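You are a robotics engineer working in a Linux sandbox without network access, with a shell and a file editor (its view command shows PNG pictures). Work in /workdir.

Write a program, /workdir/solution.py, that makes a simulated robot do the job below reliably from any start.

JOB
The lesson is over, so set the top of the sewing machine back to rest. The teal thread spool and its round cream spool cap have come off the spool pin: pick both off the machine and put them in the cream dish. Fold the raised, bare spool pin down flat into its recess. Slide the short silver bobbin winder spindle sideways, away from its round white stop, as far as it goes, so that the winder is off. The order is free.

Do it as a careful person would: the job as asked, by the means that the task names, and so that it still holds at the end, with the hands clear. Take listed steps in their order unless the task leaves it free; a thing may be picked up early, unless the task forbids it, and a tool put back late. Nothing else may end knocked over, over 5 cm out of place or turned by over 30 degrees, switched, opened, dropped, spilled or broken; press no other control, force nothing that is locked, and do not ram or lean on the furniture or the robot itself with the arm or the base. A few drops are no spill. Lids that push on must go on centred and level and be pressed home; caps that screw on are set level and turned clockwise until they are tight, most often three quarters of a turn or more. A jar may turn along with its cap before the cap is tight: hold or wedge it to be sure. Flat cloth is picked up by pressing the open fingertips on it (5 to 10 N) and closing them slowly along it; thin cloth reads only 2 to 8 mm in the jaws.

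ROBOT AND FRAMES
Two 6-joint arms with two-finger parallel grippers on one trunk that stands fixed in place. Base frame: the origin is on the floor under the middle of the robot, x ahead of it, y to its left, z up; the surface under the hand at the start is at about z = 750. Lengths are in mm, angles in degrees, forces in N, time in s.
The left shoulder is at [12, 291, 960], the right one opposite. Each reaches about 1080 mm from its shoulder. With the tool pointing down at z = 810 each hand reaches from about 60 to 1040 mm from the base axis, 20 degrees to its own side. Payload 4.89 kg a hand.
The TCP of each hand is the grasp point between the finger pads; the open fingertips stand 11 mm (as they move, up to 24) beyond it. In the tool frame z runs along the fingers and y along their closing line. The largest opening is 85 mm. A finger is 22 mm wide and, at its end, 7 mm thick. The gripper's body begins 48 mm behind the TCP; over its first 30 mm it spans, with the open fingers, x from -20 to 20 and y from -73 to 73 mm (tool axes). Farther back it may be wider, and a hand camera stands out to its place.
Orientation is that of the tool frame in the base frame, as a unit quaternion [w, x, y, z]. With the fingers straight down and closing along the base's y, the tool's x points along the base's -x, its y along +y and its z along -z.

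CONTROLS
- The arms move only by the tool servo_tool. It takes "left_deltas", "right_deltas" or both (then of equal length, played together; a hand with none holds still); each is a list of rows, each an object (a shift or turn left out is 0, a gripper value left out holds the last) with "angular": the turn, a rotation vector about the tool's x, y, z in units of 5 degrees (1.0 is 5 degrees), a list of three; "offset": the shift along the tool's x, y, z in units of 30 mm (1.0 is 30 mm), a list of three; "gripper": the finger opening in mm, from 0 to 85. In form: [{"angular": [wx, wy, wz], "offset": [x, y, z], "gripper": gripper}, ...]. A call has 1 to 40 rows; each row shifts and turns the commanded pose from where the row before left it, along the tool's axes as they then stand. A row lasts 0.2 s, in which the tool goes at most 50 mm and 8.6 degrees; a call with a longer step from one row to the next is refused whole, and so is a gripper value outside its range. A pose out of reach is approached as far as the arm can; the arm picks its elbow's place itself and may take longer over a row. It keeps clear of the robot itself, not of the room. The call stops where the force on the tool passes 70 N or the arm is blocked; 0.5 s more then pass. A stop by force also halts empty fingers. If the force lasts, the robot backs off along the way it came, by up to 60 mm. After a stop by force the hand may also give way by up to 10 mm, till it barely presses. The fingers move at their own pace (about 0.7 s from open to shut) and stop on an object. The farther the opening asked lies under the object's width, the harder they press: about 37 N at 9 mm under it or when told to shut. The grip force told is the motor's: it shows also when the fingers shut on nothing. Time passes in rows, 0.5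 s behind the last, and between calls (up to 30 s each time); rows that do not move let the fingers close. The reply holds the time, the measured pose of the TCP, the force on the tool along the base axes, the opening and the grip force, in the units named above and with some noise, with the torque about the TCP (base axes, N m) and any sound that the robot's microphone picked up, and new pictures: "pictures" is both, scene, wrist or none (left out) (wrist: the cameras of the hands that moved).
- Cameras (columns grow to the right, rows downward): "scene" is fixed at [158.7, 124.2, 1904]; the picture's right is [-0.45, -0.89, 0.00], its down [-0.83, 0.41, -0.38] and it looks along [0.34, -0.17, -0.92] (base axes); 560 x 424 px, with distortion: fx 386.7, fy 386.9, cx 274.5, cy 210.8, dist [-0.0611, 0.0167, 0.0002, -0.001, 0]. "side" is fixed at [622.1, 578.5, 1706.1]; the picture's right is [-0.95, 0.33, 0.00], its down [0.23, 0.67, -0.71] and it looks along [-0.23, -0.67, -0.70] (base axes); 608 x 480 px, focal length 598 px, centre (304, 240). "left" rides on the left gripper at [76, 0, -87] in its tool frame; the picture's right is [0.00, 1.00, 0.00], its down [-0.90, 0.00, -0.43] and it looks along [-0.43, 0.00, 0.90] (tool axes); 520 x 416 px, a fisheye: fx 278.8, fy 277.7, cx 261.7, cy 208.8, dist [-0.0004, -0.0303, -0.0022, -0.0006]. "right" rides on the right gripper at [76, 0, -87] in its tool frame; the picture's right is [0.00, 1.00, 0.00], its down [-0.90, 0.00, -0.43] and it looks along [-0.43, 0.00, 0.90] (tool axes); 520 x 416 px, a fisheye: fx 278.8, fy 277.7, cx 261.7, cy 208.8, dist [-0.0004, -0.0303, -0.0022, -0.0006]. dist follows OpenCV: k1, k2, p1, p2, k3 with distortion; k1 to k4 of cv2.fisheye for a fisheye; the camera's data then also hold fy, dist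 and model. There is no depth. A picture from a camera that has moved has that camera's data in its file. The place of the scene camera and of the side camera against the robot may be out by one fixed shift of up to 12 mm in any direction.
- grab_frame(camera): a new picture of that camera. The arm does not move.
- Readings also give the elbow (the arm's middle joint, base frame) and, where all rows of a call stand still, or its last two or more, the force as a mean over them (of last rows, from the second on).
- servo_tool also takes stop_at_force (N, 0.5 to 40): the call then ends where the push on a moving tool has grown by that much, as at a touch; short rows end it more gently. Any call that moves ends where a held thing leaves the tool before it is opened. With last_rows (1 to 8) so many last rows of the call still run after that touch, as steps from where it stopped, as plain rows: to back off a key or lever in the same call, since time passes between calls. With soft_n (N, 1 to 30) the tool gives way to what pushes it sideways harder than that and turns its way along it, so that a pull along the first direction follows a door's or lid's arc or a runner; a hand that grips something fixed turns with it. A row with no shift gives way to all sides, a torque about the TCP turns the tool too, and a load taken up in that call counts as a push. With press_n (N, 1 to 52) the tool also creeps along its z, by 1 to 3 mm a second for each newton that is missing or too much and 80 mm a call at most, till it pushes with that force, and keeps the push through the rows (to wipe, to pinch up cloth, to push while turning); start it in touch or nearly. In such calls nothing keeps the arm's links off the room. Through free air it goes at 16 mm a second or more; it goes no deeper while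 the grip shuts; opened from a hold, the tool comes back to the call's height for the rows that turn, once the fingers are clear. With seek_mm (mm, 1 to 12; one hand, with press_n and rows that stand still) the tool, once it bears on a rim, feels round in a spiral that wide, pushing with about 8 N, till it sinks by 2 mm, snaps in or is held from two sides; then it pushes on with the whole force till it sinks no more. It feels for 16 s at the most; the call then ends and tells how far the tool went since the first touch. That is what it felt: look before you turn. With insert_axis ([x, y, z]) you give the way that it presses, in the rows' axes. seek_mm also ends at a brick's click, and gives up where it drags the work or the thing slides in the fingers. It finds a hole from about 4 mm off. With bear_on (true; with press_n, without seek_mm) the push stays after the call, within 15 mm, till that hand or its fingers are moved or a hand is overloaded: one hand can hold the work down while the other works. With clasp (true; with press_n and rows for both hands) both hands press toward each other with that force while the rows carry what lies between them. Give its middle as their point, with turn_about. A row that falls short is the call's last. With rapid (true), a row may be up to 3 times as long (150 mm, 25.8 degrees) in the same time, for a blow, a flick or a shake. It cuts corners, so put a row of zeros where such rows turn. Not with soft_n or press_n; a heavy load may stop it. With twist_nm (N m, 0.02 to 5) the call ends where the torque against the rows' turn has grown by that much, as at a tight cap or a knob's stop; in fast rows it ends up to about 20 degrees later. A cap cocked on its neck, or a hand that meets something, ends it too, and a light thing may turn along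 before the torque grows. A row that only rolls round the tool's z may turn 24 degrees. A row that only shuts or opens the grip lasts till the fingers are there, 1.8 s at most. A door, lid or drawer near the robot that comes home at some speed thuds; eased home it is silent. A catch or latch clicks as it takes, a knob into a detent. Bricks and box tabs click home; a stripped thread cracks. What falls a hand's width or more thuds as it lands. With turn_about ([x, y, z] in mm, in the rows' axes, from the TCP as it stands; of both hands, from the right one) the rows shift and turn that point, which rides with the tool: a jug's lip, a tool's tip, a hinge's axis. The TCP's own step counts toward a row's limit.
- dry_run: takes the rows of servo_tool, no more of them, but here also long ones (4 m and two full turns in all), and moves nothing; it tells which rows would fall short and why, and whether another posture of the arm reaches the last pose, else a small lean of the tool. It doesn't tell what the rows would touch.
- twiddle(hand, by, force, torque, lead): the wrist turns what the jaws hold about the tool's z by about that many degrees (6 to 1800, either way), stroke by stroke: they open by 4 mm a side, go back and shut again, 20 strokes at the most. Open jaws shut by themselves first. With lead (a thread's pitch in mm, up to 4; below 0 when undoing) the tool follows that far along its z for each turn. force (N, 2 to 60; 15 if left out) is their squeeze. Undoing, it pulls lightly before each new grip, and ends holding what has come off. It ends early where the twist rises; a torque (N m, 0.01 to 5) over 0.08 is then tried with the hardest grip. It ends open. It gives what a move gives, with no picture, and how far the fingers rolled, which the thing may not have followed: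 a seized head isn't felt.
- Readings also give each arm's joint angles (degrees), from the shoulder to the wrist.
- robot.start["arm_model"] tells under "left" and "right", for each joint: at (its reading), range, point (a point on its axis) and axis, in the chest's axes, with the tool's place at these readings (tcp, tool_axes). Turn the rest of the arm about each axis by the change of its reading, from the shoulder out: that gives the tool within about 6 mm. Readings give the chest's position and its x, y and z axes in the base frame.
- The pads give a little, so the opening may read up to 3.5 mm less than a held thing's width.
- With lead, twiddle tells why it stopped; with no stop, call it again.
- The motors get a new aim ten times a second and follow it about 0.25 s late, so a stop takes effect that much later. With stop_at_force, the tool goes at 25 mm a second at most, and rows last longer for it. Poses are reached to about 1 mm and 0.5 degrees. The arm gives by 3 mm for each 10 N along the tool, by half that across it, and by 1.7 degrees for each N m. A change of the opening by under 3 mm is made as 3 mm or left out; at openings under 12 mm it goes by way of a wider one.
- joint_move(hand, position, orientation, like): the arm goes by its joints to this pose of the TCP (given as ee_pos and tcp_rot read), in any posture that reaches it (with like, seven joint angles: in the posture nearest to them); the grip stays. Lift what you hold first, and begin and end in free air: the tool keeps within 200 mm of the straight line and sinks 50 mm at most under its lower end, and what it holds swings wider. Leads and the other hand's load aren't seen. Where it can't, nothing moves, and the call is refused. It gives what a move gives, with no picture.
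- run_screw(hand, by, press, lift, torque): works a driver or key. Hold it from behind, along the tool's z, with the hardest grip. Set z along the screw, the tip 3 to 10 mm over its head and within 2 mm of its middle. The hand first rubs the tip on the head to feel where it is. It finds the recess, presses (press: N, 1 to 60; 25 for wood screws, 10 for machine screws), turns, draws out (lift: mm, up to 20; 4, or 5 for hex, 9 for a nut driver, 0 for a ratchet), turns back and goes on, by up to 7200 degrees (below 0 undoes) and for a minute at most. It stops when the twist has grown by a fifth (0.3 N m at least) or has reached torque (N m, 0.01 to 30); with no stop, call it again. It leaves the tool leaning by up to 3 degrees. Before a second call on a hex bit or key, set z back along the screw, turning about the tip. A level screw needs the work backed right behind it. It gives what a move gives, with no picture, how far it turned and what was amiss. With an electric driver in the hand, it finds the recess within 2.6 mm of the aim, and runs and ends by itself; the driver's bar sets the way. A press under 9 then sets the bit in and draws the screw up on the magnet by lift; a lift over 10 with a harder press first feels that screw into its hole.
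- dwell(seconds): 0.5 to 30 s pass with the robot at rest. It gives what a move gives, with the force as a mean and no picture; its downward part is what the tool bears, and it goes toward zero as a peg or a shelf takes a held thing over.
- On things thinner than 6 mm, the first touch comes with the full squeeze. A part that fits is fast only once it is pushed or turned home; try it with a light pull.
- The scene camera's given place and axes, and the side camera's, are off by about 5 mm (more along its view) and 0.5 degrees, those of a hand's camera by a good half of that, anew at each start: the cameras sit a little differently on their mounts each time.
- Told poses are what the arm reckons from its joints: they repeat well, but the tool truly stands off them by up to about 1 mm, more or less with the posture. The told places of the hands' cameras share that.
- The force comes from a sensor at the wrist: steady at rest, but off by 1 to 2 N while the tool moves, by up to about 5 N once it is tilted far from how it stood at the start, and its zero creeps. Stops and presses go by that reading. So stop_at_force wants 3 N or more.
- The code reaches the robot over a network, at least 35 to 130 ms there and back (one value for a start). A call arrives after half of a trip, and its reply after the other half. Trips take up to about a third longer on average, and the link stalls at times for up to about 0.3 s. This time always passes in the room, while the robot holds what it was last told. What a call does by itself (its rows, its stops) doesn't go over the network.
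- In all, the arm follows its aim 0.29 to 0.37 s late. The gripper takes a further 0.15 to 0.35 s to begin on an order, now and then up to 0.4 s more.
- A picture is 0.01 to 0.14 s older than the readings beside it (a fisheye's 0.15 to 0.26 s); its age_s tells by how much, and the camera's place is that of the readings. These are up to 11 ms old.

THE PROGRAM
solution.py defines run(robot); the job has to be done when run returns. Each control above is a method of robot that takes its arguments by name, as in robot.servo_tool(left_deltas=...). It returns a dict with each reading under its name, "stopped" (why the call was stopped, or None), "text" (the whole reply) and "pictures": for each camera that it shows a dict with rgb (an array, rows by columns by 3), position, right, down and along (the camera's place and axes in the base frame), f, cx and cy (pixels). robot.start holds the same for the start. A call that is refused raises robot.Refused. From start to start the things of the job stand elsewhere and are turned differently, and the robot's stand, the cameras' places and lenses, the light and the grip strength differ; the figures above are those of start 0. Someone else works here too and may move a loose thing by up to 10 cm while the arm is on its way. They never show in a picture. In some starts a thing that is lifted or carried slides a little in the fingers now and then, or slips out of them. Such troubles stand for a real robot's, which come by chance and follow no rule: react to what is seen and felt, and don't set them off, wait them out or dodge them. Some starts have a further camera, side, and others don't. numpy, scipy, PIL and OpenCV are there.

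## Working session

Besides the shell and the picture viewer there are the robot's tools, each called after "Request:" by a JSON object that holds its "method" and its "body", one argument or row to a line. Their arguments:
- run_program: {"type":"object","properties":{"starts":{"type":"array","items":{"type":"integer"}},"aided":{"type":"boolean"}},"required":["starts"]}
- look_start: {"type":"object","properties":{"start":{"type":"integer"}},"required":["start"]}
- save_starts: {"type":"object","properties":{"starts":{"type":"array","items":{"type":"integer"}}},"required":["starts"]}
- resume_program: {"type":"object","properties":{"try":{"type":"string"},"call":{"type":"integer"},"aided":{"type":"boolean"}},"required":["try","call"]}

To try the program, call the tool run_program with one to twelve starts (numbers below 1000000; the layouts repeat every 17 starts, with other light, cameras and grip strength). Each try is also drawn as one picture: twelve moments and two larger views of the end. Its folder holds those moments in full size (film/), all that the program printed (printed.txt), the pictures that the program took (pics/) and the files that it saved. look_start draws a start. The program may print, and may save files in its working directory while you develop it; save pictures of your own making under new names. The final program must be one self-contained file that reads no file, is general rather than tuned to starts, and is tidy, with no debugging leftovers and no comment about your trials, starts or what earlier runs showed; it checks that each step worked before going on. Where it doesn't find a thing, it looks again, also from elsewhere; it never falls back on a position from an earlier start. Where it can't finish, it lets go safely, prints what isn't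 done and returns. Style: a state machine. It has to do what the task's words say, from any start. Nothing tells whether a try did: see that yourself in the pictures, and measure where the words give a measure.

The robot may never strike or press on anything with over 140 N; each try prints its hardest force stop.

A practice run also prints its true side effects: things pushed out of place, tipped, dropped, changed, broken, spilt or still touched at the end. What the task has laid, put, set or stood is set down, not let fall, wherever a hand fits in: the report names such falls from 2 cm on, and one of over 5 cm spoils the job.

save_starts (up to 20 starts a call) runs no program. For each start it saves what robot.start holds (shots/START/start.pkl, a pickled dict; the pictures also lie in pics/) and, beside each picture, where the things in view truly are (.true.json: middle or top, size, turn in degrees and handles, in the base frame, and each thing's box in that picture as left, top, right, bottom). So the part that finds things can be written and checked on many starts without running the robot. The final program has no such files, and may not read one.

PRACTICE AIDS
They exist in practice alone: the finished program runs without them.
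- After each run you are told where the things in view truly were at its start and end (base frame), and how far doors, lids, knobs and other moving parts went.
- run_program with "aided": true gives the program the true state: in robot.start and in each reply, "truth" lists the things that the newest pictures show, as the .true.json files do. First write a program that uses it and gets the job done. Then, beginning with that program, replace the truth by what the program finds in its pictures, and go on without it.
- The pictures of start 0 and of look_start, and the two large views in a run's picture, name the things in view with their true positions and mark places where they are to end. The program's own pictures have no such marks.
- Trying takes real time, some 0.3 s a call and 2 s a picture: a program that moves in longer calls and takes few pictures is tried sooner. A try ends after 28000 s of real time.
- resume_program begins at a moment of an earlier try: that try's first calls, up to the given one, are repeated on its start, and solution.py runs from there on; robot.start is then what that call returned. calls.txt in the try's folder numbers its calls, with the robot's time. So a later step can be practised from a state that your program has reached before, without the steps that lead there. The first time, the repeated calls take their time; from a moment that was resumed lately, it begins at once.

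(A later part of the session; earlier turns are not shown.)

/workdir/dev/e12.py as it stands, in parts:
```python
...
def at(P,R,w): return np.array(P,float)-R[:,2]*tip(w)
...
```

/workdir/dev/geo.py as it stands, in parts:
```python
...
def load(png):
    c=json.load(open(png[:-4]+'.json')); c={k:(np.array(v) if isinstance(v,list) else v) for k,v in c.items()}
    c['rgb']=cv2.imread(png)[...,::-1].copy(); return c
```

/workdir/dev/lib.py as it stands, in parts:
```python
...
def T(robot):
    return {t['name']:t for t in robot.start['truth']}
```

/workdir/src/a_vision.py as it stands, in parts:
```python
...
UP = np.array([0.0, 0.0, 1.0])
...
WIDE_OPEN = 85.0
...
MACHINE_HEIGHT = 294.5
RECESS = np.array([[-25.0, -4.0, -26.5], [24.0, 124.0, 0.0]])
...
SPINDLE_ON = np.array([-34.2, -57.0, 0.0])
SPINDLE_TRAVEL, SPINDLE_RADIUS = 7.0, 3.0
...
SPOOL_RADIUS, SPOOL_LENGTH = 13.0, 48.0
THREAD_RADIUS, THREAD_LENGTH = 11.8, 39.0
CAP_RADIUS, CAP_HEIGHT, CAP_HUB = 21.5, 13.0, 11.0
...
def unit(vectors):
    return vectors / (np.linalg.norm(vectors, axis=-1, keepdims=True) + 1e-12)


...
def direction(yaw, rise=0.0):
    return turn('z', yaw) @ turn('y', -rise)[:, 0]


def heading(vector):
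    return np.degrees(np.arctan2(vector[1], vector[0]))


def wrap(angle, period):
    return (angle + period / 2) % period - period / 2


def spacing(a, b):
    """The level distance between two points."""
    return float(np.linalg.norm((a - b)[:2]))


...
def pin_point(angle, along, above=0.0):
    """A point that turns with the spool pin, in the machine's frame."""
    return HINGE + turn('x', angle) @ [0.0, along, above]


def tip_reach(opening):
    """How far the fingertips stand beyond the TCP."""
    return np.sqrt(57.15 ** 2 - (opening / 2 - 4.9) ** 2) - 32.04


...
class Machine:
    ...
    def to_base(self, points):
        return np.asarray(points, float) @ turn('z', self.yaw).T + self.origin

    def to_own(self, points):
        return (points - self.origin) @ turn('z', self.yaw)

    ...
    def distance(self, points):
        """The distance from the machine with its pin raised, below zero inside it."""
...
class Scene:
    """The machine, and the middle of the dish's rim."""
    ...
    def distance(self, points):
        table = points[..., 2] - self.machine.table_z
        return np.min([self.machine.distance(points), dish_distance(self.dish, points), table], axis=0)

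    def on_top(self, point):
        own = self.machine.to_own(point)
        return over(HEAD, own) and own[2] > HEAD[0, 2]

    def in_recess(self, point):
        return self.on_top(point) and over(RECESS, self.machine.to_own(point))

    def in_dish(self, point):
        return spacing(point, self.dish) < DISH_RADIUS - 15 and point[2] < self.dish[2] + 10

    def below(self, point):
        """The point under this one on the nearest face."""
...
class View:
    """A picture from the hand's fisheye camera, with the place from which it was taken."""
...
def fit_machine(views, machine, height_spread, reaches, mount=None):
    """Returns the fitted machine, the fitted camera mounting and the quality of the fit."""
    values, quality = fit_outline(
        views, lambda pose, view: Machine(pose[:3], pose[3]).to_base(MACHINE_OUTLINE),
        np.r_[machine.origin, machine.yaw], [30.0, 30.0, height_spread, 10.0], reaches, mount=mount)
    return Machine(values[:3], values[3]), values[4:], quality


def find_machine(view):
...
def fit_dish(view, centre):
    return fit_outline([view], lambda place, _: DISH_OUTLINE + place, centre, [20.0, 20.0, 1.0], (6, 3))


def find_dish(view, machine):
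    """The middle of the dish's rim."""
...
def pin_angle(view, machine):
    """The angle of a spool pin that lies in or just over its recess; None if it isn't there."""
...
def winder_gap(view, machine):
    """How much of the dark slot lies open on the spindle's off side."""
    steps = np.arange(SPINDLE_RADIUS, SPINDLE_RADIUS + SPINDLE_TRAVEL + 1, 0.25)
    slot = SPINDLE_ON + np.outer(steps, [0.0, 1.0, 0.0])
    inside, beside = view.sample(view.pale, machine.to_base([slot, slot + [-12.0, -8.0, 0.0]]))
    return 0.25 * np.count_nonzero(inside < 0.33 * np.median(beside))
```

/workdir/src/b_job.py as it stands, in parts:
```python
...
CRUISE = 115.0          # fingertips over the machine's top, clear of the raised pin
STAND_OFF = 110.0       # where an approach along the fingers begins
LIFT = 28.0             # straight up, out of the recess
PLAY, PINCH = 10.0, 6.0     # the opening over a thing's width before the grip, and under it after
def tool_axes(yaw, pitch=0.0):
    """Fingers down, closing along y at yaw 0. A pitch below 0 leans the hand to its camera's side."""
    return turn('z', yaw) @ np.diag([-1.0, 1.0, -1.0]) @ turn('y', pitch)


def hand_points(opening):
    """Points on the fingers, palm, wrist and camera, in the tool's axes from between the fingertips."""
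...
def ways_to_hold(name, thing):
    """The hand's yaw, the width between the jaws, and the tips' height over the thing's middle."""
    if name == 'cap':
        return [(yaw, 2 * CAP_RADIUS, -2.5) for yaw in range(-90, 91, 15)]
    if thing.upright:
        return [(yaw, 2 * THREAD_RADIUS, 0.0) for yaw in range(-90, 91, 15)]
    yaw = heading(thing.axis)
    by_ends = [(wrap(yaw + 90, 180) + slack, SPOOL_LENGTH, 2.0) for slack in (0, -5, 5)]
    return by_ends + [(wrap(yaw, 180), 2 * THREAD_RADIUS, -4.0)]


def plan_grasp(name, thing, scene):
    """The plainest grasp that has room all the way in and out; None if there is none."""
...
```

```bash
cd /workdir && python - <<'E'
p='src/b_job.py'; s=open(p).read()
a="""    by_ends = [(wrap(yaw + 90, 180) + slack, SPOOL_LENGTH, 2.0) for slack in (0, -5, 5)]
    return by_ends + [(wrap(yaw, 180), 2 * THREAD_RADIUS, -4.0)]
"""
assert a in s
s=s.replace(a,"""    return [(wrap(yaw + 90, 180), SPOOL_LENGTH, 2.0), (wrap(yaw, 180), 2 * THREAD_RADIUS, -4.0)]
""")
open('src/b_plan.py','w').write(s)
E
rm src/b_job.py
cat > src/c_job.py <<'E'


# ------------------------------------------------------------------------------- the hand

class Trouble(Exception):
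    """Something didn't go as planned."""


class Hand:
    """An arm, steered by the point midway between its fingertips."""

    def __init__(self, robot, side):
        self.robot, self.side = robot, side
        self.read(robot.start)

    def read(self, reply):
        self.axes = Rotation.from_quat(np.roll(reply[f'{self.side}_tcp_rot'], -1)).as_matrix()
        self.opening = reply[f'{self.side}_opening']
        self.holding = reply[f'{self.side}_grip_force'] > 5
        self.tip = reply[f'{self.side}_ee_pos'] + tip_reach(self.opening) * self.axes[:, 2]

    def servo(self, rows, **options):
        """Plays the rows. Returns why they were stopped, or None."""
        for first in range(0, len(rows), 40):
            reply = self.robot.servo_tool(**{f'{self.side}_deltas': rows[first:first + 40]}, **options)
            self.read(reply)
            if reply['stopped']:
                return reply['stopped']
        return None

    def move(self, tip, axes=None, step=40.0):
        """Goes straight to a pose, and corrects once what is then missing."""
        axes = self.axes if axes is None else axes
        for _ in range(2):
            shift = tip - self.tip - tip_reach(self.opening) * (axes - self.axes)[:, 2]
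            twist = Rotation.from_matrix(self.axes.T @ axes).as_rotvec(degrees=True)
            count = int(max(np.linalg.norm(shift) / step, np.linalg.norm(twist) / 8)) + 1
            stages = self.axes @ Rotation.from_rotvec(np.outer(range(count), twist / count), degrees=True).as_matrix()
            stopped = self.servo([{'offset': (shift @ stage / count / 30).tolist(),
                                   'angular': (twist / count / 5).tolist()} for stage in stages])
            if stopped:
                raise Trouble(stopped)
            if np.linalg.norm(tip - self.tip) < 0.8:
                return
        if np.linalg.norm(tip - self.tip) > 4:
            raise Trouble('the arm fell short')

    def follow(self, shifts, force):
        """Makes these small shifts, until the push has grown by `force`. Tells whether it did."""
        rows = [{'offset': (shift @ self.axes / 30).tolist()} for shift in shifts]
        return self.servo(rows, stop_at_force=force) is not None

    def feel(self, shift, force=3.0, step=2.0):
        count = int(np.linalg.norm(shift) / step) + 1
        return self.follow([shift / count] * count, force)

    def grip(self, opening):
        self.servo([{'gripper': float(min(opening, WIDE_OPEN))}])

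    def settle(self):
        self.servo([{}])

    def picture(self):
        self.settle()
        return self.robot.grab_frame(camera=self.side)['pictures'][self.side]


# -------------------------------------------------------------------------------- the job

STEPS = {
    'spool': 'put the thread spool in the dish',
    'cap': 'put the spool cap in the dish',
    'pin': 'fold the spool pin flat',
    'winder': 'slide the bobbin winder off',
}
MOST_TRIES = {'spool': 10, 'cap': 10, 'pin': 3, 'winder': 3}
MOST_TROUBLES = 12

# In the base frame.
RIGHT_HAND_PARKED = np.array([300.0, -420.0, 1310.0])
LOOKOUTS = np.array([[590.0, 70.0, 1240.0], [560.0, -130.0, 1240.0], [560.0, 270.0, 1240.0], [450.0, 70.0, 1240.0]])

# In the machine's frame.
SURVEY_POSES = [((-35, 60, 120), 0, -25), ((10, 65, CRUISE), 0, 0), ((0, 68, CRUISE), -90, -10)]
BARE_SPOTS = [(-45, 60, 0), (-45, 130, 0), (-45, 0, 0)]
TOP_PLACES = [(-30, 170, 0), (-30, -30, 0)]
TABLE_PLACES = [(x, y, -MACHINE_HEIGHT) for x in (-185, -280) for y in (60, -140, 260)]
BEFORE_MACHINE = -175.0
REST = (-150, 60, 160)


@dataclass(frozen=True)
class Loose:
    """How a loose thing is found and handled."""
    find: object
    roomy_place: tuple      # in the recess, where the fingers fit on both sides of it
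    drag_play: float        # how far off the recess's middle the fingertips may press on it
    dish_offset: float      # where it lies from the dish's middle, away from the other thing


LOOSE = {'spool': Loose(find_spool, (-5, 60, 0), 8.0, 13.0), 'cap': Loose(find_cap, (-1, 76, 0), 1.0, 22.0)}


class State(Enum):
    PARK = auto()
    SURVEY = auto()
    CHOOSE = auto()
    LOCATE = auto()
    DRAG = auto()
    PICK = auto()
    CARRY = auto()
    PLACE = auto()
    INSPECT = auto()
    FOLD = auto()
    SLIDE = auto()
    RECOVER = auto()
    SET_ASIDE = auto()
    LEAVE = auto()
    END = auto()


class Job:
    """Each state is the method of its name, which returns the next state.

    A step begins with a look (LOCATE or INSPECT), and each action leads back to that look: a step
    is done only once it is seen to be. A second round through the steps checks that they still hold.
    """

    def __init__(self, robot):
        self.robot = robot
        self.hand = Hand(robot, 'left')
        self.scene = Scene()
        self.mount = np.zeros(6)
        self.top_z = None
        self.agenda = 2 * list(STEPS)
        self.done = dict.fromkeys(STEPS, False)
        self.tries = Counter()
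        self.troubles = 0
        self.things = {}
        self.expected = {}
        self.grasp = None
        self.pin_low = False

    def run(self):
        state = State.PARK
        while state is not State.END:
            try:
                state = getattr(self, state.name.lower())()
            except (Trouble, self.robot.Refused) as trouble:
                print(f'{state.name}: {trouble}')
                self.troubles += 1
                state = State.RECOVER if self.troubles <= MOST_TROUBLES + 3 else State.END
        undone = [words for step, words in STEPS.items() if not self.done[step]]
        print(f'Not done: {"; ".join(undone)}.' if undone else 'All done.')

    @property
    def step(self):
        return self.agenda[0]

    @property
    def machine(self):
        return self.scene.machine

    # ---- states

    def park(self):
        Hand(self.robot, 'right').move(RIGHT_HAND_PARKED)
        return State.SURVEY

    def survey(self):
        """Finds the machine and the dish, and how the camera sits on the hand."""
        views = [self.seek_machine()]
        views += [self.look_from(self.machine.to_base(tip), yaw, pitch) for tip, yaw, pitch in SURVEY_POSES]
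        self.calibrate(views, 6.0, (14, 9, 5))
        if self.top_z is None:
            self.top_z = self.touch_top()
        self.machine.origin[2] = self.top_z
        self.calibrate(views, 0.2, (5, 3, 3))
        self.scene.dish = find_dish(views[0], self.machine)
        if self.scene.dish is None:
            self.seek_dish()
        return State.CHOOSE

    def choose(self):
        if not self.agenda:
            return State.LEAVE
        return State.LOCATE if self.step in LOOSE else State.INSPECT

    def locate(self):
        thing = self.things[self.step] = self.seek_thing()
        if thing is None:
            return self.conclude(False)
        self.expected[self.step] = thing.centre
        if self.scene.in_dish(thing.centre):
            return self.conclude(True)
        behind = self.machine.to_own(thing.centre)[0] > 0 and not self.scene.on_top(thing.centre)
        if behind or not self.may_try():
            return self.conclude(False)
        self.grasp = plan_grasp(self.step, thing, self.scene)
        if self.grasp is not None:
            return State.PICK
        return State.DRAG if self.scene.in_recess(thing.centre) else self.conclude(False)

    def drag(self):
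        """Slides the thing along the recess, under the fingertips, to where it can be gripped."""
        hand, loose, thing = self.hand, LOOSE[self.step], self.things[self.step]
        own = self.machine.to_own(thing.centre)
        top = [np.clip(own[0], -loose.drag_play, loose.drag_play), max(own[1], 32.0), own[2] + thing.half_height]
        axes = tool_axes(self.machine.yaw - 90, -20)
        hand.grip(14)
        self.approach(self.machine.to_base(top) + 11 * axes[:, 0], axes, 12)
        if not hand.feel(20 * axes[:, 2]):
            raise Trouble(f'the fingers did not meet the {self.step}')
        hand.feel(-1.5 * UP, force=20)
        hand.feel((self.machine.to_base(loose.roomy_place) - thing.centre) * [1, 1, 0], force=20, step=3)
        hand.move(hand.tip - 50 * axes[:, 2], axes)
        return State.LOCATE

    def pick(self):
        hand, grasp = self.hand, self.grasp
        along = grasp.axes[:, 2]
        hand.grip(grasp.width + PLAY)
        self.approach(grasp.tip, grasp.axes, 25)
        if hand.feel(grasp.tip - hand.tip):
            if np.linalg.norm(grasp.tip - hand.tip) > 6:
                raise Trouble(f'the fingers met something before they were round the {self.step}')
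            hand.move(hand.tip - along)
        hand.grip(grasp.width - PINCH)
        if not hand.holding or abs(hand.opening - grasp.width) > 4:
            hand.grip(grasp.width + PLAY)
            raise Trouble(f'the {self.step} is not in the fingers')
        hand.move(hand.tip + LIFT * UP, grasp.axes, step=10)
        hand.move(hand.tip - STAND_OFF * along, grasp.axes, step=20)
        return State.CARRY

    def carry(self):
        self.check_hold()
        self.seek_dish(self.carrying_pitch())
        return State.PLACE

    def place(self):
        """Sets the thing down by touch, in the free half of the dish."""
        hand, grasp, usual = self.hand, self.grasp, LOOSE[self.step].dish_offset
        view = self.look_from(self.scene.dish + 45 * UP, pitch=self.carrying_pitch())
        dish = find_dish(view, self.machine)
        if dish is None or spacing(dish, self.scene.dish) > 10:
            raise Trouble('the dish has been moved')
        self.scene.dish = dish
        side, offset = self.free_half(view)
        crosswise = grasp.width < SPOOL_RADIUS * 2 and not grasp.thing.upright
        axes = tool_axes(wrap(heading(side) + 90 * crosswise, 180), self.carrying_pitch())
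        centre = self.scene.below(dish) + offset * side + grasp.thing.half_height * UP
        tip = centre + axes @ grasp.axes.T @ (grasp.tip - grasp.thing.centre)
        hand.move(np.r_[tip[:2], hand.tip[2]], axes)
        self.lower(tip)
        if offset > usual + 3:
            hand.feel((usual - offset) * side, force=6)
            hand.feel(-25 * UP)
        if abs(hand.tip[2] - tip[2]) > 5 and fit_dish(self.look(), dish)[1] < 0.5:
            raise Trouble('the dish is no longer under the hand')
        self.release()
        return State.LOCATE

    def inspect(self):
        view = self.look_at(self.machine.origin, 10)
        if self.step == 'pin':
            angle = pin_angle(view, self.machine)
            worked = angle is not None and abs(angle) < 3
            self.pin_low |= worked
            free = not any(thing and self.scene.in_recess(thing.centre) for thing in self.things.values())
        else:
            worked = winder_gap(view, self.machine) < 4
            free = self.pin_low
        if worked or not free or not self.may_try():
            return self.conclude(worked)
        return State.FOLD if self.step == 'pin' else State.SLIDE

    def fold(self):
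        """Leads the pin down its arc with the shut fingers, and presses it home."""
        hand = self.hand
        way = self.machine.to_base([pin_point(angle, 80, 3) - [0, 6.5, 0] for angle in np.linspace(100, 0, 36)])
        hand.grip(0)
        self.travel(way[0], tool_axes(self.machine.yaw))
        if not hand.follow(np.diff(way, axis=0), force=30):
            hand.feel(-6 * UP, force=6, step=0.7)
        self.pin_low = self.machine.to_own(hand.tip)[2] < 6
        hand.move(hand.tip + 40 * UP)
        return State.INSPECT

    def slide(self):
        """Pinches the spindle and takes it away from its stop, to the end of its slot."""
        hand = self.hand
        spindle = self.machine.to_base(SPINDLE_ON + 7.5 * UP)
        hand.grip(20)
        self.travel(spindle + 15 * UP, tool_axes(self.machine.yaw - 90, -15))
        if hand.feel(spindle - hand.tip, force=5):
            raise Trouble('the fingers met something before they were round the spindle')
        hand.grip(0)
        start, gripped = hand.tip, abs(hand.opening - 2 * SPINDLE_RADIUS) < 3
        for force in (9, 14, 22):
            if gripped and spacing(hand.tip, start) < SPINDLE_TRAVEL - 1:
                hand.feel((SPINDLE_TRAVEL + 4) * direction(self.machine.yaw + 90), force, step=0.4)
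        hand.grip(20)
        hand.move(hand.tip + 40 * UP)
        return State.INSPECT

    def recover(self):
        """Backs away, then goes on with what is in the fingers, or looks at everything anew."""
        hand = self.hand
        hand.settle()
        carrying = self.grasp is not None and hand.holding
        if self.grasp is not None and not carrying:
            self.expected[self.step] = self.scene.below(hand.tip)
            self.grasp = None
        if hand.holding and not carrying:
            hand.grip(hand.opening + 14)
        if self.machine is not None and self.machine.to_own(hand.tip)[2] < CRUISE - 40:
            hand.move(hand.tip + 60 * (UP if carrying else -hand.axes[:, 2]), step=15)
        if self.troubles > MOST_TROUBLES or not self.agenda:
            return State.SET_ASIDE if carrying else State.LEAVE
        return State.CARRY if carrying else State.SURVEY

    def set_aside(self):
        """Sets what it can't bring to the dish down on the table."""
        spot = max(self.machine.to_base(TABLE_PLACES[:3]), key=lambda place: spacing(place, self.scene.dish))
        self.travel(spot + 100 * UP, tool_axes(self.machine.yaw, self.carrying_pitch()))
        self.lower(spot + self.grasp.thing.half_height * UP)
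        self.release()
        return State.LEAVE

    def leave(self):
        if self.machine is not None:
            self.travel(self.machine.to_base(REST), tool_axes(self.machine.yaw))
        return State.END

    # ---- keeping count

    def may_try(self):
        self.tries[self.step] += 1
        return self.tries[self.step] <= MOST_TRIES[self.step]

    def conclude(self, worked):
        self.done[self.agenda.pop(0)] = worked
        return State.CHOOSE

    # ---- moving

    def travel(self, tip, axes):
        """Goes straight to a pose where that keeps clear of the machine, else at cruising height."""
        hand = self.hand
        if self.machine is not None:
            places = np.linspace(hand.tip, tip, int(np.linalg.norm(tip - hand.tip) / 15) + 2)[:, None]
            points = hand_points(hand.opening)[::3]
            if min(self.machine.distance(places + points @ pose.T).min() for pose in (hand.axes, axes)) < 16:
                cruise = self.machine.origin[2] + CRUISE
                hand.move(np.r_[hand.tip[:2], max(hand.tip[2], cruise)])
                hand.move(np.r_[tip[:2], max(tip[2], cruise)], axes)
        hand.move(tip, axes)

    def approach(self, tip, axes, short):
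        """Comes in along the fingers, to `short` mm before a place."""
        self.travel(tip - STAND_OFF * axes[:, 2], axes)
        self.hand.move(tip - short * axes[:, 2], axes, step=25)

    def carrying_pitch(self):
        """A spool that is held by its ends may roll; anything else has to stay as level as it lay."""
        return 0.0 if self.grasp.width == SPOOL_LENGTH else self.grasp.pitch

    def check_hold(self):
        if not self.hand.holding:
            raise Trouble(f'the {self.step} has left the fingers')

    def lower(self, tip):
        """Lowers the held thing until it touches, about where the fingertips are at `tip`."""
        self.hand.move(tip + 35 * UP)
        touched = self.hand.feel(-60 * UP, step=2.5)
        self.check_hold()
        if not touched:
            raise Trouble(f'there is nothing under the {self.step}')

    def release(self):
        self.hand.grip(self.hand.opening + 7)
        self.expected[self.step] = self.hand.tip
        self.grasp = None
        self.hand.move(self.hand.tip + 80 * UP, step=20)

    def free_half(self, view):
        """In which direction from the dish's middle, and how far, the held thing has room."""
        usual = LOOSE[self.step].dish_offset
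        name = 'cap' if self.step == 'spool' else 'spool'
        other = LOOSE[name].find([view], self.scene) if self.done[name] else None
        if other is None or not self.scene.in_dish(other.centre):
            return direction(self.machine.yaw + (180 if self.step == 'spool' else 0)), usual
        away = (self.scene.dish - other.centre) * [1, 1, 0]
        side = unit(away if other.upright else np.cross(other.axis, UP))
        side *= np.copysign(1.0, side @ away)
        return side, np.clip(SPOOL_RADIUS + CAP_RADIUS + 1 - side @ away, usual, usual + 11)

    # ---- looking

    def look(self):
        return View(self.hand.picture(), self.hand.opening, self.mount)

    def look_from(self, tip, yaw=0.0, pitch=0.0):
        self.travel(tip, tool_axes(self.machine.yaw + yaw, pitch))
        if self.grasp is None and self.hand.opening < WIDE_OPEN - 5:
            self.hand.grip(WIDE_OPEN)
        return self.look()

    def look_at(self, place, aside):
        """Looks closely at a place, a little from one side, and notes if the machine or dish has shifted."""
        x, y, z = self.machine.to_own(place)
        if not self.scene.on_top(place):
            view = self.look_from(self.machine.to_base([min(x + 10, BEFORE_MACHINE), y + aside, z + 120]))
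            dish = find_dish(view, self.machine)
            if dish is not None:
                self.scene.dish = dish
            return view
        view = self.look_from(self.machine.to_base([min(x + 10, 10), np.clip(y + aside, -20, 170), CRUISE]))
        machine, _, quality = fit_machine([view], self.machine, 0.05, (9, 5, 3))
        if quality < 0.5:
            raise Trouble('the machine is not where it was')
        if spacing(machine.origin, self.machine.origin) > 1.0:
            self.scene.machine = machine
        return view

    def seek_machine(self):
        """Returns the view in which it was found."""
        for lookout in LOOKOUTS:
            self.travel(lookout, tool_axes(0))
            self.hand.grip(WIDE_OPEN)
            view = self.look()
            machine = find_machine(view)
            if machine is not None:
                self.scene.machine = machine
                return view
        raise Trouble('the sewing machine is not in sight')

    def calibrate(self, views, height_spread, reaches):
        machine, mount, quality = fit_machine(views, self.machine, height_spread, reaches, self.mount)
        if quality < 0.6:
            raise Trouble('the views of the machine do not agree')
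        self.scene.machine, self.mount = machine, mount

    def touch_top(self):
        """The height of the machine's top, by a light touch."""
        self.hand.grip(0)
        for spot in self.machine.to_base(BARE_SPOTS):
            self.travel(spot + 35 * UP, tool_axes(self.machine.yaw))
            touched = self.hand.feel(-27 * UP) or self.hand.feel(-18 * UP, step=1.0)
            height = self.hand.tip[2]
            self.hand.move(spot + 50 * UP)
            if touched and height < spot[2] + 8:
                return height
        raise Trouble('the top of the machine was not felt where it was seen')

    def seek_dish(self, pitch=0.0):
        known = [] if self.scene.dish is None else [self.scene.below(self.scene.dish)]
        for place in [*known, *self.machine.to_base(TABLE_PLACES)]:
            dish = find_dish(self.look_from(place + 180 * UP, pitch=pitch), self.machine)
            if dish is not None:
                self.scene.dish = dish
                return
        raise Trouble('the dish is not in sight')

    def seek_thing(self):
        """Looks where the thing is expected, then all round; measures it from two sides."""
        find = LOOSE[self.step].find
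        places = [self.expected[self.step]] if self.step in self.expected else []
        places += [self.machine.to_base(RECESS.mean(axis=0)), self.scene.dish]
        for place, aside in product([*places, *self.machine.to_base(TOP_PLACES + TABLE_PLACES)], (-45, 45)):
            views = [self.look_at(place, aside)]
            thing = find(views, self.scene)
            if thing is not None:
                views.append(self.look_at(thing.centre, -aside))
                thing = find(views, self.scene)
            if thing is not None:
                return thing
        return None


def run(robot):
    Job(robot).run()
E
cat > dev/wrap.py <<'E'


# ---- dev wrapper
import pickle as _pk
_LOG=[]; _MSG=[]; _K={}
np.set_printoptions(precision=1,suppress=True,linewidth=200)
class _Spy:
    def __init__(s,r): s._r=r; s.start=r.start; s.Refused=r.Refused; s.last=r.start; s.n=0
    def _see(s,x):
        s.n+=1
        for t in x.get('truth',[]) or []: _K[t['name']]=t
        return x
    def servo_tool(s,**k):
        x=s._see(s._r.servo_tool(**k)); s.last=x
        j=_J[0]
        if 'left_deltas' in k and j.machine is not None and (k['left_deltas']!=[{}]):
            tip=np.array(x['left_ee_pos'])+Rotation.from_quat(np.roll(x['left_tcp_rot'],-1)).as_matrix()[:,2]*tip_reach(x['left_opening'])
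            _MSG.append('      c%d n%d %s own %s F %s open %.1f gf %.0f %s'%(s.n,len(k['left_deltas']),k.get('stop_at_force','-'),j.machine.to_own(tip),np.array(x['left_contact_force']),x['left_opening'],x['left_grip_force'],(x['stopped'] or '')[:110]))
        return x
    def grab_frame(s,**k):
        x=s._see(s._r.grab_frame(**k)); j=_J[0]
        p=dict(x['pictures']['left']); _LOG.append((_S[0],p,dict(_K),[t['name'] for t in x.get('truth',[]) or []],j.hand.opening,j.scene.machine,j.scene.dish,j.mount)); _MSG.append('      pic %d'%(len(_LOG)-1))
        return x
_J=[None]; _S=['']
def _trace(name):
    f=getattr(Job,name)
    def g(self,*a,**k):
        _S[0]=name; _MSG.append('%s %s t=%.0f call %d'%(name.upper(),self.agenda[:1],self.robot.last['time'],self.robot.n))
        r=f(self,*a,**k)
        if name=='survey': _MSG.append('  # machine %s %.2f mount %s dish %s'%(self.machine.origin,self.machine.yaw,self.mount,self.scene.dish))
        return r
    setattr(Job,name,g)
for _s in State:
    if _s is not State.END: _trace(_s.name.lower())
def _spy(name,fmt):
    f=globals()[name]
    def g(*a,**k):
        r=f(*a,**k); _MSG.append('  # %s %s'%(name,fmt(r,*a))); return r
    globals()[name]=g
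_spy('pin_angle',lambda r,*a:r); _spy('winder_gap',lambda r,*a:r)
_spy('plan_grasp',lambda g,n,t,sc:(g and (round(g.yaw),g.pitch,g.width,str(sc.machine.to_own(g.tip)))))
_st=Job.seek_thing
def _seek(self):
    t=_st(self); n={'spool':'thread spool','cap':'spool cap'}[self.step]
    _MSG.append('  # found %s'%(t and 'own %s from dish %s head %.0f rise %.2f err %s'%(self.machine.to_own(t.centre),t.centre-self.scene.dish,heading(t.axis),t.axis[2],t.centre-_K[n]['centre'] if n in _K else '')))
    return t
Job.seek_thing=_seek
def run(robot):
    spy=_Spy(robot); _J[0]=job=Job(spy)
    try:
        if '_inject' in globals(): _inject(job)
        job.run()
    finally:
        _pk.dump([l[:5]+((l[5].origin,l[5].yaw) if l[5] else None,)+l[6:] for l in _LOG],open('log.pkl','wb')); open('msg.txt','w').write('\n'.join(_MSG)+'\n')
E
cat > mk.sh <<'E'
#!/bin/bash
cd /workdir
cat src/a_vision.py src/b_plan.py src/c_job.py > dev/cur.py
if [ "$1" = final ]; then cp dev/cur.py solution.py; else cat dev/cur.py dev/wrap.py $1 > solution.py; fi
python -c "import ast;ast.parse(open('solution.py').read())" && wc -l solution.py
E
chmod +x mk.sh; cp solution.py dev/proto_aided.py; ./mk.sh
```

```text
1112 solution.py
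```

Request:
{"method": "run_program", "body": {
  "starts": [1],
  "aided": true
}}

```text
start 1: the program ran to its end; ended at 308 s after 259 calls; force stops 0; side effects: none; picture: runs/015_start1/film.png
truly, at the start (base frame, mm): spool cap middle [728.0, 79.0, 1025.0], turned 90.0 degrees; button dish middle [520.0, -48.0, 767.0], turned 147.0 degrees; thread spool middle [726.0, 21.0, 1030.0], turned 180.0 degrees; spool pin middle [728.0, -5.0, 1080.0], turned to 80.0 degrees (shut 0.0, open 80.0); thread tension dial middle [658.0, 155.0, 1020.0], turned to 41.1 degrees (shut 0.0, open 110.0); needle position dial middle [658.0, 68.0, 1020.0], turned to 24.0 degrees (shut 0.0, open 48.0); stitch width dial middle [659.0, -42.0, 1020.0], turned to -0.0 degrees (shut 0.0, open 88.0); winder spindle middle [694.0, -69.0, 1054.0], turned to 0.0 degrees (shut 0.0, open 360.0)
truly, at the end (base frame, mm): spool cap middle [728.0, 79.0, 1025.0], turned 90.0 degrees; button dish middle [520.0, -48.0, 767.0], turned 147.0 degrees; thread spool middle [732.0, 26.0, 1031.0], turned -163.0 degrees; spool pin middle [728.0, -5.0, 1080.0], turned to 80.0 degrees (shut 0.0, open 80.0); bobbin winder middle [694.0, -69.0, 1045.0], slid to 7.0 (shut 0.0, open 7.0); needle position dial middle [658.0, 68.0, 1020.0], turned to 24.0 degrees (shut 0.0, open 48.0); stitch width dial middle [659.0, -42.0, 1020.0], turned to -0.0 degrees (shut 0.0, open 88.0); winder spindle middle [694.0, -69.0, 1054.0], turned to 0.0 degrees (shut 0.0, open 360.0); thread tension dial middle [658.0, 155.0, 1020.0], turned to 41.1 degrees (shut 0.0, open 110.0); carrying handle middle [741.0, 58.0, 1040.0], turned to -0.0 degrees (shut 0.0, open 90.0); stitch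 length dial middle [631.0, -40.0, 984.0], turned to 100.0 degrees (shut 0.0, open 200.0); reverse lever middle [632.0, -23.0, 910.0], slid to -0.0 (shut 0.0, open 20.0); handwheel middle [704.0, -153.0, 987.0], turned to -0.0 degrees (shut 0.0, open 360.0); stitch selector dial middle [631.0, -71.0, 904.0], turned to 60.0 degrees (shut 0.0, open 180.0); sewing machine middle [700.0, 50.0, 902.0], turned -90.0 degrees; presser foot lever middle [750.0, 138.0, 911.0], turned to 70.0 degrees (shut 0.0, open 70.0)
truly, parts that move: spool pin turns from 0 (shut) to 80 (open) degrees: 80 at the start, 80 to 80 on the way, 80 at the end; thread tension dial turns from 0 (shut) to 110 (open) degrees: 41.1 at the start, 41.1 to 41.1 on the way, 41.1 at the end; needle position dial turns from 0 (shut) to 48 (open) degrees: 24 at the start, 24 to 24 on the way, 24 at the end; stitch width dial turns from 0 (shut) to 88 (open) degrees: -0 at the start, -0 to -0 on the way, -0 at the end; winder spindle turns from 0 (shut) to 360 (open) degrees: 0 at the start, 0 to 0 on the way, 0 at the end; carrying handle turns from 0 (shut) to 90 (open) degrees: -0 at the start, -0 to -0 on the way, -0 at the end; stitch length dial turns from 0 (shut) to 200 (open) degrees: 100 at the start, 100 to 100 on the way, 100 at the end; reverse lever slides from 0 (shut) to 20 (open) mm: -0 at the start, -0 to -0 on the way, -0 at the end
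LOCATE: the arm fell short
LOCATE: the arm fell short
LOCATE: the arm fell short
LOCATE: the arm fell short
LOCATE: the arm fell short
LOCATE: the arm fell short
LOCATE: the arm fell short
LOCATE: the arm fell short
LOCATE: the arm fell short
LOCATE: the arm fell short
LOCATE: the arm fell short
LOCATE: the arm fell short
LOCATE: the arm fell short
Not done: put the thread spool in the dish; put the spool cap in the dish; fold the spool pin flat; slide the bobbin winder off.
```

```bash
cd /workdir && head -75 runs/015_start1/msg.txt | cut -c1-190; cat runs/015_start1/calls.txt | sed -n 25,45p | cut -c1-200
```

```text
PARK ['spool'] t=0 call 0
SURVEY ['spool'] t=2 call 1
      pic 0
      c6 n4 - own [-36.   59.7 120.5] F [-0.9 -0.2 -0.6] open 85.2 gf 0 
      c7 n1 - own [-34.7  60.4 119.1] F [-0.8 -0.4 -0.3] open 85.2 gf 0 
      pic 1
      c10 n4 - own [ 10.2  63.6 115.6] F [-0.6  0.4  0.2] open 85.2 gf 0 
      c11 n1 - own [ 10.   65.4 114.9] F [-0.2  0.3 -0.1] open 85.2 gf 0 
      pic 2
      c14 n12 - own [  0.2  68.4 115. ] F [-0.3  0.1  0.5] open 85.2 gf 0 
      pic 3
      c17 n1 - own [-1.  64.3 95.5] F [-0.1 -0.1  0. ] open 0.0 gf 26 
      c18 n12 - own [-45.4  60.3  35.5] F [-0.3  0.3  0.2] open 0.0 gf 26 
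      c19 n14 3.0 own [-45.6  60.2   8.3] F [-0.2  0.1  0.4] open 0.0 gf 26 
      c20 n19 3.0 own [-45.7  60.    0.6] F [-0.3  0.5  0.8] open 0.0 gf 26 stopped in row 13 (left hand): the force on the tool changed by as much as was asked; the commanded pose now l
      c21 n2 - own [-44.8  59.7  50.1] F [-0.1 -0.3  0.3] open 0.0 gf 26 
  # machine [ 727.6  -12.3 1043.9] 0.25 mount [ 2.4  0.9 -5.  -0.4 -0.1 -0.1] dish [518.4 -48.6 784.1]
CHOOSE ['spool'] t=30 call 21
LOCATE ['spool'] t=30 call 21
      c22 n2 - own [-44.9  59.7 114.3] F [-0.1 -0.2 -0.2] open 0.0 gf 26 
      c23 n2 - own [  1.6  22.  114.9] F [-0.6  0.2  0.6] open 0.0 gf 26 
      c24 n1 - own [  1.6  21.4 113.9] F [0.  0.2 0.2] open 0.0 gf 26 
RECOVER ['spool'] t=34 call 24
      c26 n1 - own [  1.6  21.5 113.7] F [ 0.  -0.1  0. ] open 14.0 gf 0 
SURVEY ['spool'] t=36 call 26
      c27 n5 - own [-137.4   83.7  195.7] F [ 0.1  0.1 -0.1] open 14.0 gf 0 
      c28 n1 - own [-136.8   82.   197.2] F [-0.2  0.1  0.4] open 14.0 gf 0 
      c29 n1 - own [-137.1   82.3  210.9] F [-0.1 -0.1  0.3] open 85.2 gf 0 
      pic 4
      c32 n4 - own [-35.9  58.9 120.3] F [-0.7 -0.7  0. ] open 85.2 gf 0 
      c33 n1 - own [-34.3  60.6 120.4] F [-0.1 -0.3 -0.7] open 85.2 gf 0 
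      pic 5
      c36 n4 - own [ 10.2  64.2 113.6] F [0.1 0.4 0.1] open 85.2 gf 0 
      c37 n1 - own [  9.3  65.7 115.6] F [ 0.   0.3 -0.1] open 85.2 gf 0 
      pic 6
      c40 n12 - own [  0.4  68.4 115.1] F [-0.1 -0.1 -0.1] open 85.2 gf 0 
      pic 7
  # machine [ 727.5  -12.5 1043.8] 0.18 mount [ 2.4  1.3 -4.8 -0.3 -0.1 -0.1] dish [518.2 -48.9 784. ]
CHOOSE ['spool'] t=54 call 42
LOCATE ['spool'] t=54 call 42
      c43 n12 - own [  8.2  14.9 113.8] F [-0.2 -0.1  0. ] open 85.2 gf 0 
      c44 n1 - own [  8.1  15.  113.9] F [-0.1 -0.4  0.1] open 85.2 gf 0 
      pic 8
      c47 n2 - own [  8.6  77.  115.5] F [-0.2 -0.4  0. ] open 85.2 gf 0 
      pic 9
  # found own [ -1.9  31.9 -13.5] from dish [207.3  68.3 246.3] head 89 rise -0.01 err [-0.6 -1.6  0.3]
  # plan_grasp None
DRAG ['spool'] t=61 call 49
      c50 n1 - own [  8.5  76.8 101.2] F [-0.2  0.  -0.1] open 14.0 gf 0 
      c51 n12 - own [-2.  80.4 98.3] F [-0.5 -0.3 -0.7] open 14.0 gf 0 
      c52 n1 - own [-1.8 80.5 99.4] F [-0.3 -0.6 -0.3] open 14.0 gf 0 
      c53 n4 - own [-1.7 46.   6.8] F [-0.5  0.  -0.3] open 14.0 gf 0 
      c54 n11 3.0 own [-1.5 42.8 -1. ] F [-0.3 -0.9  0.4] open 14.0 gf 0 stopped in row 7 (left hand): the force on the tool changed by as much as was asked; the commanded pose now li
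      c55 n1 20 own [-1.8 43.1 -1.1] F [ 1.  -1.1  3.2] open 14.0 gf 1 
      c56 n10 20 own [-4.8 70.8 -2.2] F [-0.1 -0.6 -0.4] open 14.0 gf 0 
      c57 n2 - own [-4.9 87.9 44.2] F [-0.1 -0.3 -0.4] open 14.0 gf 0 
LOCATE ['spool'] t=76 call 57
      c58 n2 - own [ -4.9  88.2 116.4] F [-0.2 -0.3 -0.2] open 14.0 gf 0 
      c59 n1 - own [ -5.2  88.  114.3] F [-0.6 -0.3  0.1] open 14.0 gf 0 
      c60 n12 - own [  6.3   0.2 114.3] F [-0.3  0.2 -0.2] open 14.0 gf 0 
      c61 n2 - own [  6.2  -0.7 112.9] F [ 0.3 -0.2  0.2] open 14.0 gf 0 
RECOVER ['spool'] t=82 call 61
SURVEY ['spool'] t=82 call 62
      c63 n5 - own [-137.7   83.   195.9] F [ 0.1 -0.3 -0.1] open 14.0 gf 0 
      c64 n1 - own [-138.2   82.9  210.4] F [ 0.1 -0.2  0.2] open 85.2 gf 0 
      pic 10
      c67 n4 - own [-34.8  60.1 119.8] F [-0.6 -0.3 -0.7] open 85.2 gf 0 
      pic 11
      c70 n4 - own [  9.3  64.7 116.1] F [-0.1  0.1  0.9] open 85.2 gf 0 
      c71 n1 - own [ 10.8  64.9 114. ] F [0.  0.  0.2] open 85.2 gf 0 
      pic 12
      c74 n12 - own [ -0.3  68.3 114.5] F [ 0.  -0.7  0. ] open 85.2 gf 0 
      pic 13
  # machine [ 727.5  -12.5 1044.1] 0.17 mount [ 2.2  1.  -5.1 -0.4 -0.1 -0.1] dish [518.4 -48.8 784.3]
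CHOOSE ['spool'] t=98 call 76
25 34.7 s servo_tool
26 36.0 s servo_tool
27 37.7 s servo_tool
28 38.7 s servo_tool
29 40.8 s servo_tool
30 41.7 s servo_tool
31 41.8 s grab_frame
32 44.2 s servo_tool
33 45.1 s servo_tool
34 46.0 s servo_tool
35 46.1 s grab_frame
36 47.8 s servo_tool
37 48.7 s servo_tool
38 49.6 s servo_tool
39 49.6 s grab_frame
40 52.8 s servo_tool
41 53.7 s servo_tool
42 53.8 s grab_frame
43 57.3 s servo_tool
44 58.2 s servo_tool
45 59.1 s servo_tool
```

```bash
cd /workdir && cat > dev/ik.py <<'E'
import sys,pickle; sys.path[:0]=['/workdir/dev']
from cur import *
st=pickle.load(open('/workdir/shots/1/start.pkl','rb')); M=st['arm_model']['left']
if __name__=='__main__': print(M if len(str(M))<2500 else str(M)[:2500]); print([k for k in st])
E
python dev/ik.py; python - <<'E'
import pickle,glob,numpy as np
for s in range(17):
    import json
    t=json.load(open(glob.glob(f'/workdir/shots/{s}/pics/*scene.true.json')[0])) if glob.glob(f'/workdir/shots/{s}/pics/*scene.true.json') else None
    if t is None: print(s,glob.glob(f'/workdir/shots/{s}/*')); continue
    t=t if isinstance(t,list) else t.get('things',t)
    d={x['name']:x for x in t}
    print(s,d.get('spool pin',{}).get('pivot'),d.get('button dish',{}).get('centre'))
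E
```

```text
{'at': [23.14, -10.28, 0.0, 76.42, 66.15, 89.94, 23.13], 'range': [[-170.0, 170.0], [-95.0, 112.0], [0.0, 0.0], [2.0, 164.0], [-66.0, 273.0], [-170.0, 170.0], [-175.0, 175.0]], 'point': [[60.0, 420.0, 0.0], [5.8, 293.1, 0.0], [5.8, 293.1, 0.0], [-12.5, 443.4, 418.2], [317.1, 302.5, 576.7], [267.2, 185.7, 576.7], [359.2, 146.3, 476.8]], 'axis': [[0.0, 0.0, -1.0], [0.393, 0.9195, 0.0], [0.0, 0.0, 0.0], [0.393, 0.9195, 0.0], [-0.393, -0.9195, 0.0], [0.9195, -0.393, 0.0001], [0.0003, 0.001, 1.0]], 'slides': [False, False, False, False, False, False, False], 'tcp': [359.1, 146.2, 334.7], 'tool_axes': [[-1.0, 0.0002, 0.0003], [0.0002, 1.0, -0.001], [-0.0003, -0.001, -1.0]]}
['stopped', 'text', 'time', 'left_ee_pos', 'left_tcp_rot', 'left_contact_force', 'left_ft_torque', 'left_opening', 'left_grip_force', 'left_joint angles', 'left_elbow', 'right_ee_pos', 'right_tcp_rot', 'right_contact_force', 'right_ft_torque', 'right_opening', 'right_grip_force', 'right_joint angles', 'right_elbow', 'chest position', 'chest axes', 'pictures', 'arm_model']
0 [628.0, -12.0, 1042.0] [394.0, 108.0, 767.0]
1 [728.0, -12.0, 1042.0] [520.0, -48.0, 767.0]
2 [628.0, -62.0, 1042.0] [403.0, -52.0, 767.0]
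3 [678.0, -12.0, 1042.0] [477.0, 179.0, 767.0]
4 [678.0, -12.0, 1042.0] [475.0, 216.0, 767.0]
5 [628.0, -62.0, 1042.0] [444.0, 140.0, 767.0]
6 [678.0, -62.0, 1042.0] [459.0, 43.0, 767.0]
7 [678.0, -12.0, 1042.0] [470.0, 94.0, 767.0]
8 [728.0, 38.0, 1042.0] [499.0, -86.0, 767.0]
9 [678.0, -12.0, 1042.0] [478.0, 83.0, 767.0]
10 [728.0, -12.0, 1042.0] [524.0, -20.0, 767.0]
11 [678.0, -12.0, 1042.0] [480.0, 191.0, 767.0]
12 [678.0, -62.0, 1042.0] [479.0, -56.0, 767.0]
13 [628.0, -12.0, 1042.0] [404.0, -2.0, 767.0]
14 [628.0, -62.0, 1042.0] [396.0, -7.0, 767.0]
15 [628.0, -12.0, 1042.0] [405.0, 112.0, 767.0]
16 [678.0, 38.0, 1042.0] [451.0, -24.0, 767.0]
```

```bash
cd /workdir && cat > dev/ik.py <<'E'
import sys,pickle; sys.path[:0]=['/workdir/dev']
from cur import *
st=pickle.load(open('/workdir/shots/1/start.pkl','rb')); M=st['arm_model']['left']
J=[0,1,3,4,5,6]; at=np.array(M['at'])[J]; rng=np.array(M['range'])[J]; P=np.array(M['point'])[J]+[0,0,960]; A=unit(np.array(M['axis'])[J])
def fk(q):
    R=np.eye(3); t=np.zeros(3); pts=[]
    for k in range(6):
        pts.append(R@P[k]+t)
        r=Rotation.from_rotvec(A[k]*(q[k]-at[k]),degrees=True).as_matrix()
        t=R@(P[k]-r@P[k])+t; R=R@r
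    return R@(np.array(M['tcp'])+[0,0,960])+t, R@np.array(M['tool_axes']).T, np.array(pts)
def ik(tcp,axes):
    def f(q):
        p,R,_=fk(q); return np.r_[p-tcp,10*Rotation.from_matrix(R.T@axes).as_rotvec(degrees=True)]
    r=least_squares(f,at,bounds=rng.T); return r.x,np.linalg.norm(r.fun)
def margin(tip,yaw,pitch,opening):
    ax=tool_axes(yaw,pitch); tcp=np.array(tip,float)-tip_reach(opening)*ax[:,2]
    q,e=ik(tcp,ax)
    if e>0.3: return -e
    pts=fk(q)[2]; a=A[1]; n=Rotation.from_rotvec(A[0]*(q[0]-at[0]),degrees=True).apply(a)
    pl=lambda v: np.linalg.norm(v-n*(v@n))
    return pl(pts[2]-pts[1])+pl(pts[3]-pts[2])-pl(pts[3]-pts[1])
if __name__=='__main__':
    for O in ([728,-12,1044.5],[728,-62,1044.5],[778,-62,1044.5]):
        print(O)
        for name,tip,yaw,pitch,op in [('fail',(10,15,115),0,0,0),('ok?',(8,15,115),0,0,85),('look',(28,15,115),0,-15,0),('look',(28,-20,115),0,-15,0),('look',(28,-20,115),0,-15,85),('look20',(35,-20,115),0,-20,0),('look25',(40,-20,115),0,-25,0),('look25',(40,-20,115),0,-25,85),('sv2',(10,65,115),0,0,85),('sv3',(0,68,115),-90,-10,85),
            ('foldcruise',(0,-23,115),0,0,0),('fold',(0,-23,76),0,0,0),('fold90',(0,-9.5,78),0,0,0),('foldfront',(-50,-23,115),0,0,0),('foldup',(0,73,115),0,0,0),('slide',(-34,-57,115),-90,-15,20),('drag',(0,60,115),-90,-20,14),('touch',(-45,0,115),0,0,0)]:
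            print('   %-10s %s %d %d %d: %.0f'%(name,tip,yaw,pitch,op,margin(np.add(O,tip),yaw,pitch,op)))
E
python dev/ik.py; grep -m3 'commanded' runs/015_start1/calls.txt | cut -c1-400
```

```text
[728, -12, 1044.5]
   fail       (10, 15, 115) 0 0 0: -10
   ok?        (8, 15, 115) 0 0 85: -2
   look       (28, 15, 115) 0 -15 0: 41
   look       (28, -20, 115) 0 -15 0: 24
   look       (28, -20, 115) 0 -15 85: 29
   look20     (35, -20, 115) 0 -20 0: 40
   look25     (40, -20, 115) 0 -25 0: 58
   look25     (40, -20, 115) 0 -25 85: 61
   sv2        (10, 65, 115) 0 0 85: 17
   sv3        (0, 68, 115) -90 -10 85: 47
   foldcruise (0, -23, 115) 0 0 0: -20
   fold       (0, -23, 76) 0 0 0: -1
   fold90     (0, -9.5, 78) 0 0 0: 5
   foldfront  (-50, -23, 115) 0 0 0: 12
   foldup     (0, 73, 115) 0 0 0: 20
   slide      (-34, -57, 115) -90 -15 20: 29
   drag       (0, 60, 115) -90 -20 14: 61
   touch      (-45, 0, 115) 0 0 0: 20
[728, -62, 1044.5]
   fail       (10, 15, 115) 0 0 0: -31
   ok?        (8, 15, 115) 0 0 85: -23
   look       (28, 15, 115) 0 -15 0: 16
   look       (28, -20, 115) 0 -15 0: -2
   look       (28, -20, 115) 0 -15 85: 2
   look20     (35, -20, 115) 0 -20 0: 14
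   look25     (40, -20, 115) 0 -25 0: 31
   look25     (40, -20, 115) 0 -25 85: 33
   sv2        (10, 65, 115) 0 0 85: -3
   sv3        (0, 68, 115) -90 -10 85: 29
   foldcruise (0, -23, 115) 0 0 0: -42
   fold       (0, -23, 76) 0 0 0: -24
   fold90     (0, -9.5, 78) 0 0 0: -18
   foldfront  (-50, -23, 115) 0 0 0: -12
   foldup     (0, 73, 115) 0 0 0: -1
   slide      (-34, -57, 115) -90 -15 20: 6
   drag       (0, 60, 115) -90 -20 14: 45
   touch      (-45, 0, 115) 0 0 0: -4
[778, -62, 1044.5]
   fail       (10, 15, 115) 0 0 0: -63
   ok?        (8, 15, 115) 0 0 85: -55
   look       (28, 15, 115) 0 -15 0: -17
   look       (28, -20, 115) 0 -15 0: -33
   look       (28, -20, 115) 0 -15 85: -29
   look20     (35, -20, 115) 0 -20 0: -18
   look25     (40, -20, 115) 0 -25 0: -3
   look25     (40, -20, 115) 0 -25 85: -1
   sv2        (10, 65, 115) 0 0 85: -37
   sv3        (0, 68, 115) -90 -10 85: -8
   foldcruise (0, -23, 115) 0 0 0: -73
   fold       (0, -23, 76) 0 0 0: -56
   fold90     (0, -9.5, 78) 0 0 0: -50
   foldfront  (-50, -23, 115) 0 0 0: -42
   foldup     (0, 73, 115) 0 0 0: -34
   slide      (-34, -57, 115) -90 -15 20: -27
   drag       (0, 60, 115) -90 -20 14: 7
   touch      (-45, 0, 115) 0 0 0: -35
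```

```bash
cd /workdir && python - <<'E'
p='src/c_job.py'; s=open(p).read()
def rep(a,b):
    global s
    assert s.count(a)==1,(s.count(a),a)
    s=s.replace(a,b)
rep("self.machine.to_base(top) + 11 * axes[:, 0]","self.machine.to_base(top) - 11 * axes[:, 0]")
rep("((10, 65, CRUISE), 0, 0)","((15, 65, CRUISE), 0, -6)")
rep("""        view = self.look_from(self.machine.to_base([min(x + 10, 10), np.clip(y + aside, -20, 170), CRUISE]))
""","""        tip = [min(x, 0) + 28, np.clip(y + aside, -20, 170), CRUISE]
        view = self.look_from(self.machine.to_base(tip), pitch=LEAN)
""")
rep("self.travel(way[0], tool_axes(self.machine.yaw))","self.travel(way[0], tool_axes(self.machine.yaw, LEAN))")
rep("tool_axes(self.machine.yaw - 90, -15)","tool_axes(self.machine.yaw - 90, LEAN)")
rep("MOST_TROUBLES = 12\n","MOST_TROUBLES = 12\nLEAN = -15.0            # over the machine the hand leans towards the arm, which adds to its reach\n")
open(p,'w').write(s)
p='dev/wrap.py'; s=open(p).read()
rep(" and (k['left_deltas']!=[{}])","")
rep("(x['stopped'] or '')[:110]","(x['stopped'] or '').replace('the force on the tool changed by as much as was asked','FORCE').replace('(left hand)','')[:160]")
open(p,'w').write(s)
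E
./mk.sh
```

```text
1114 solution.py
```

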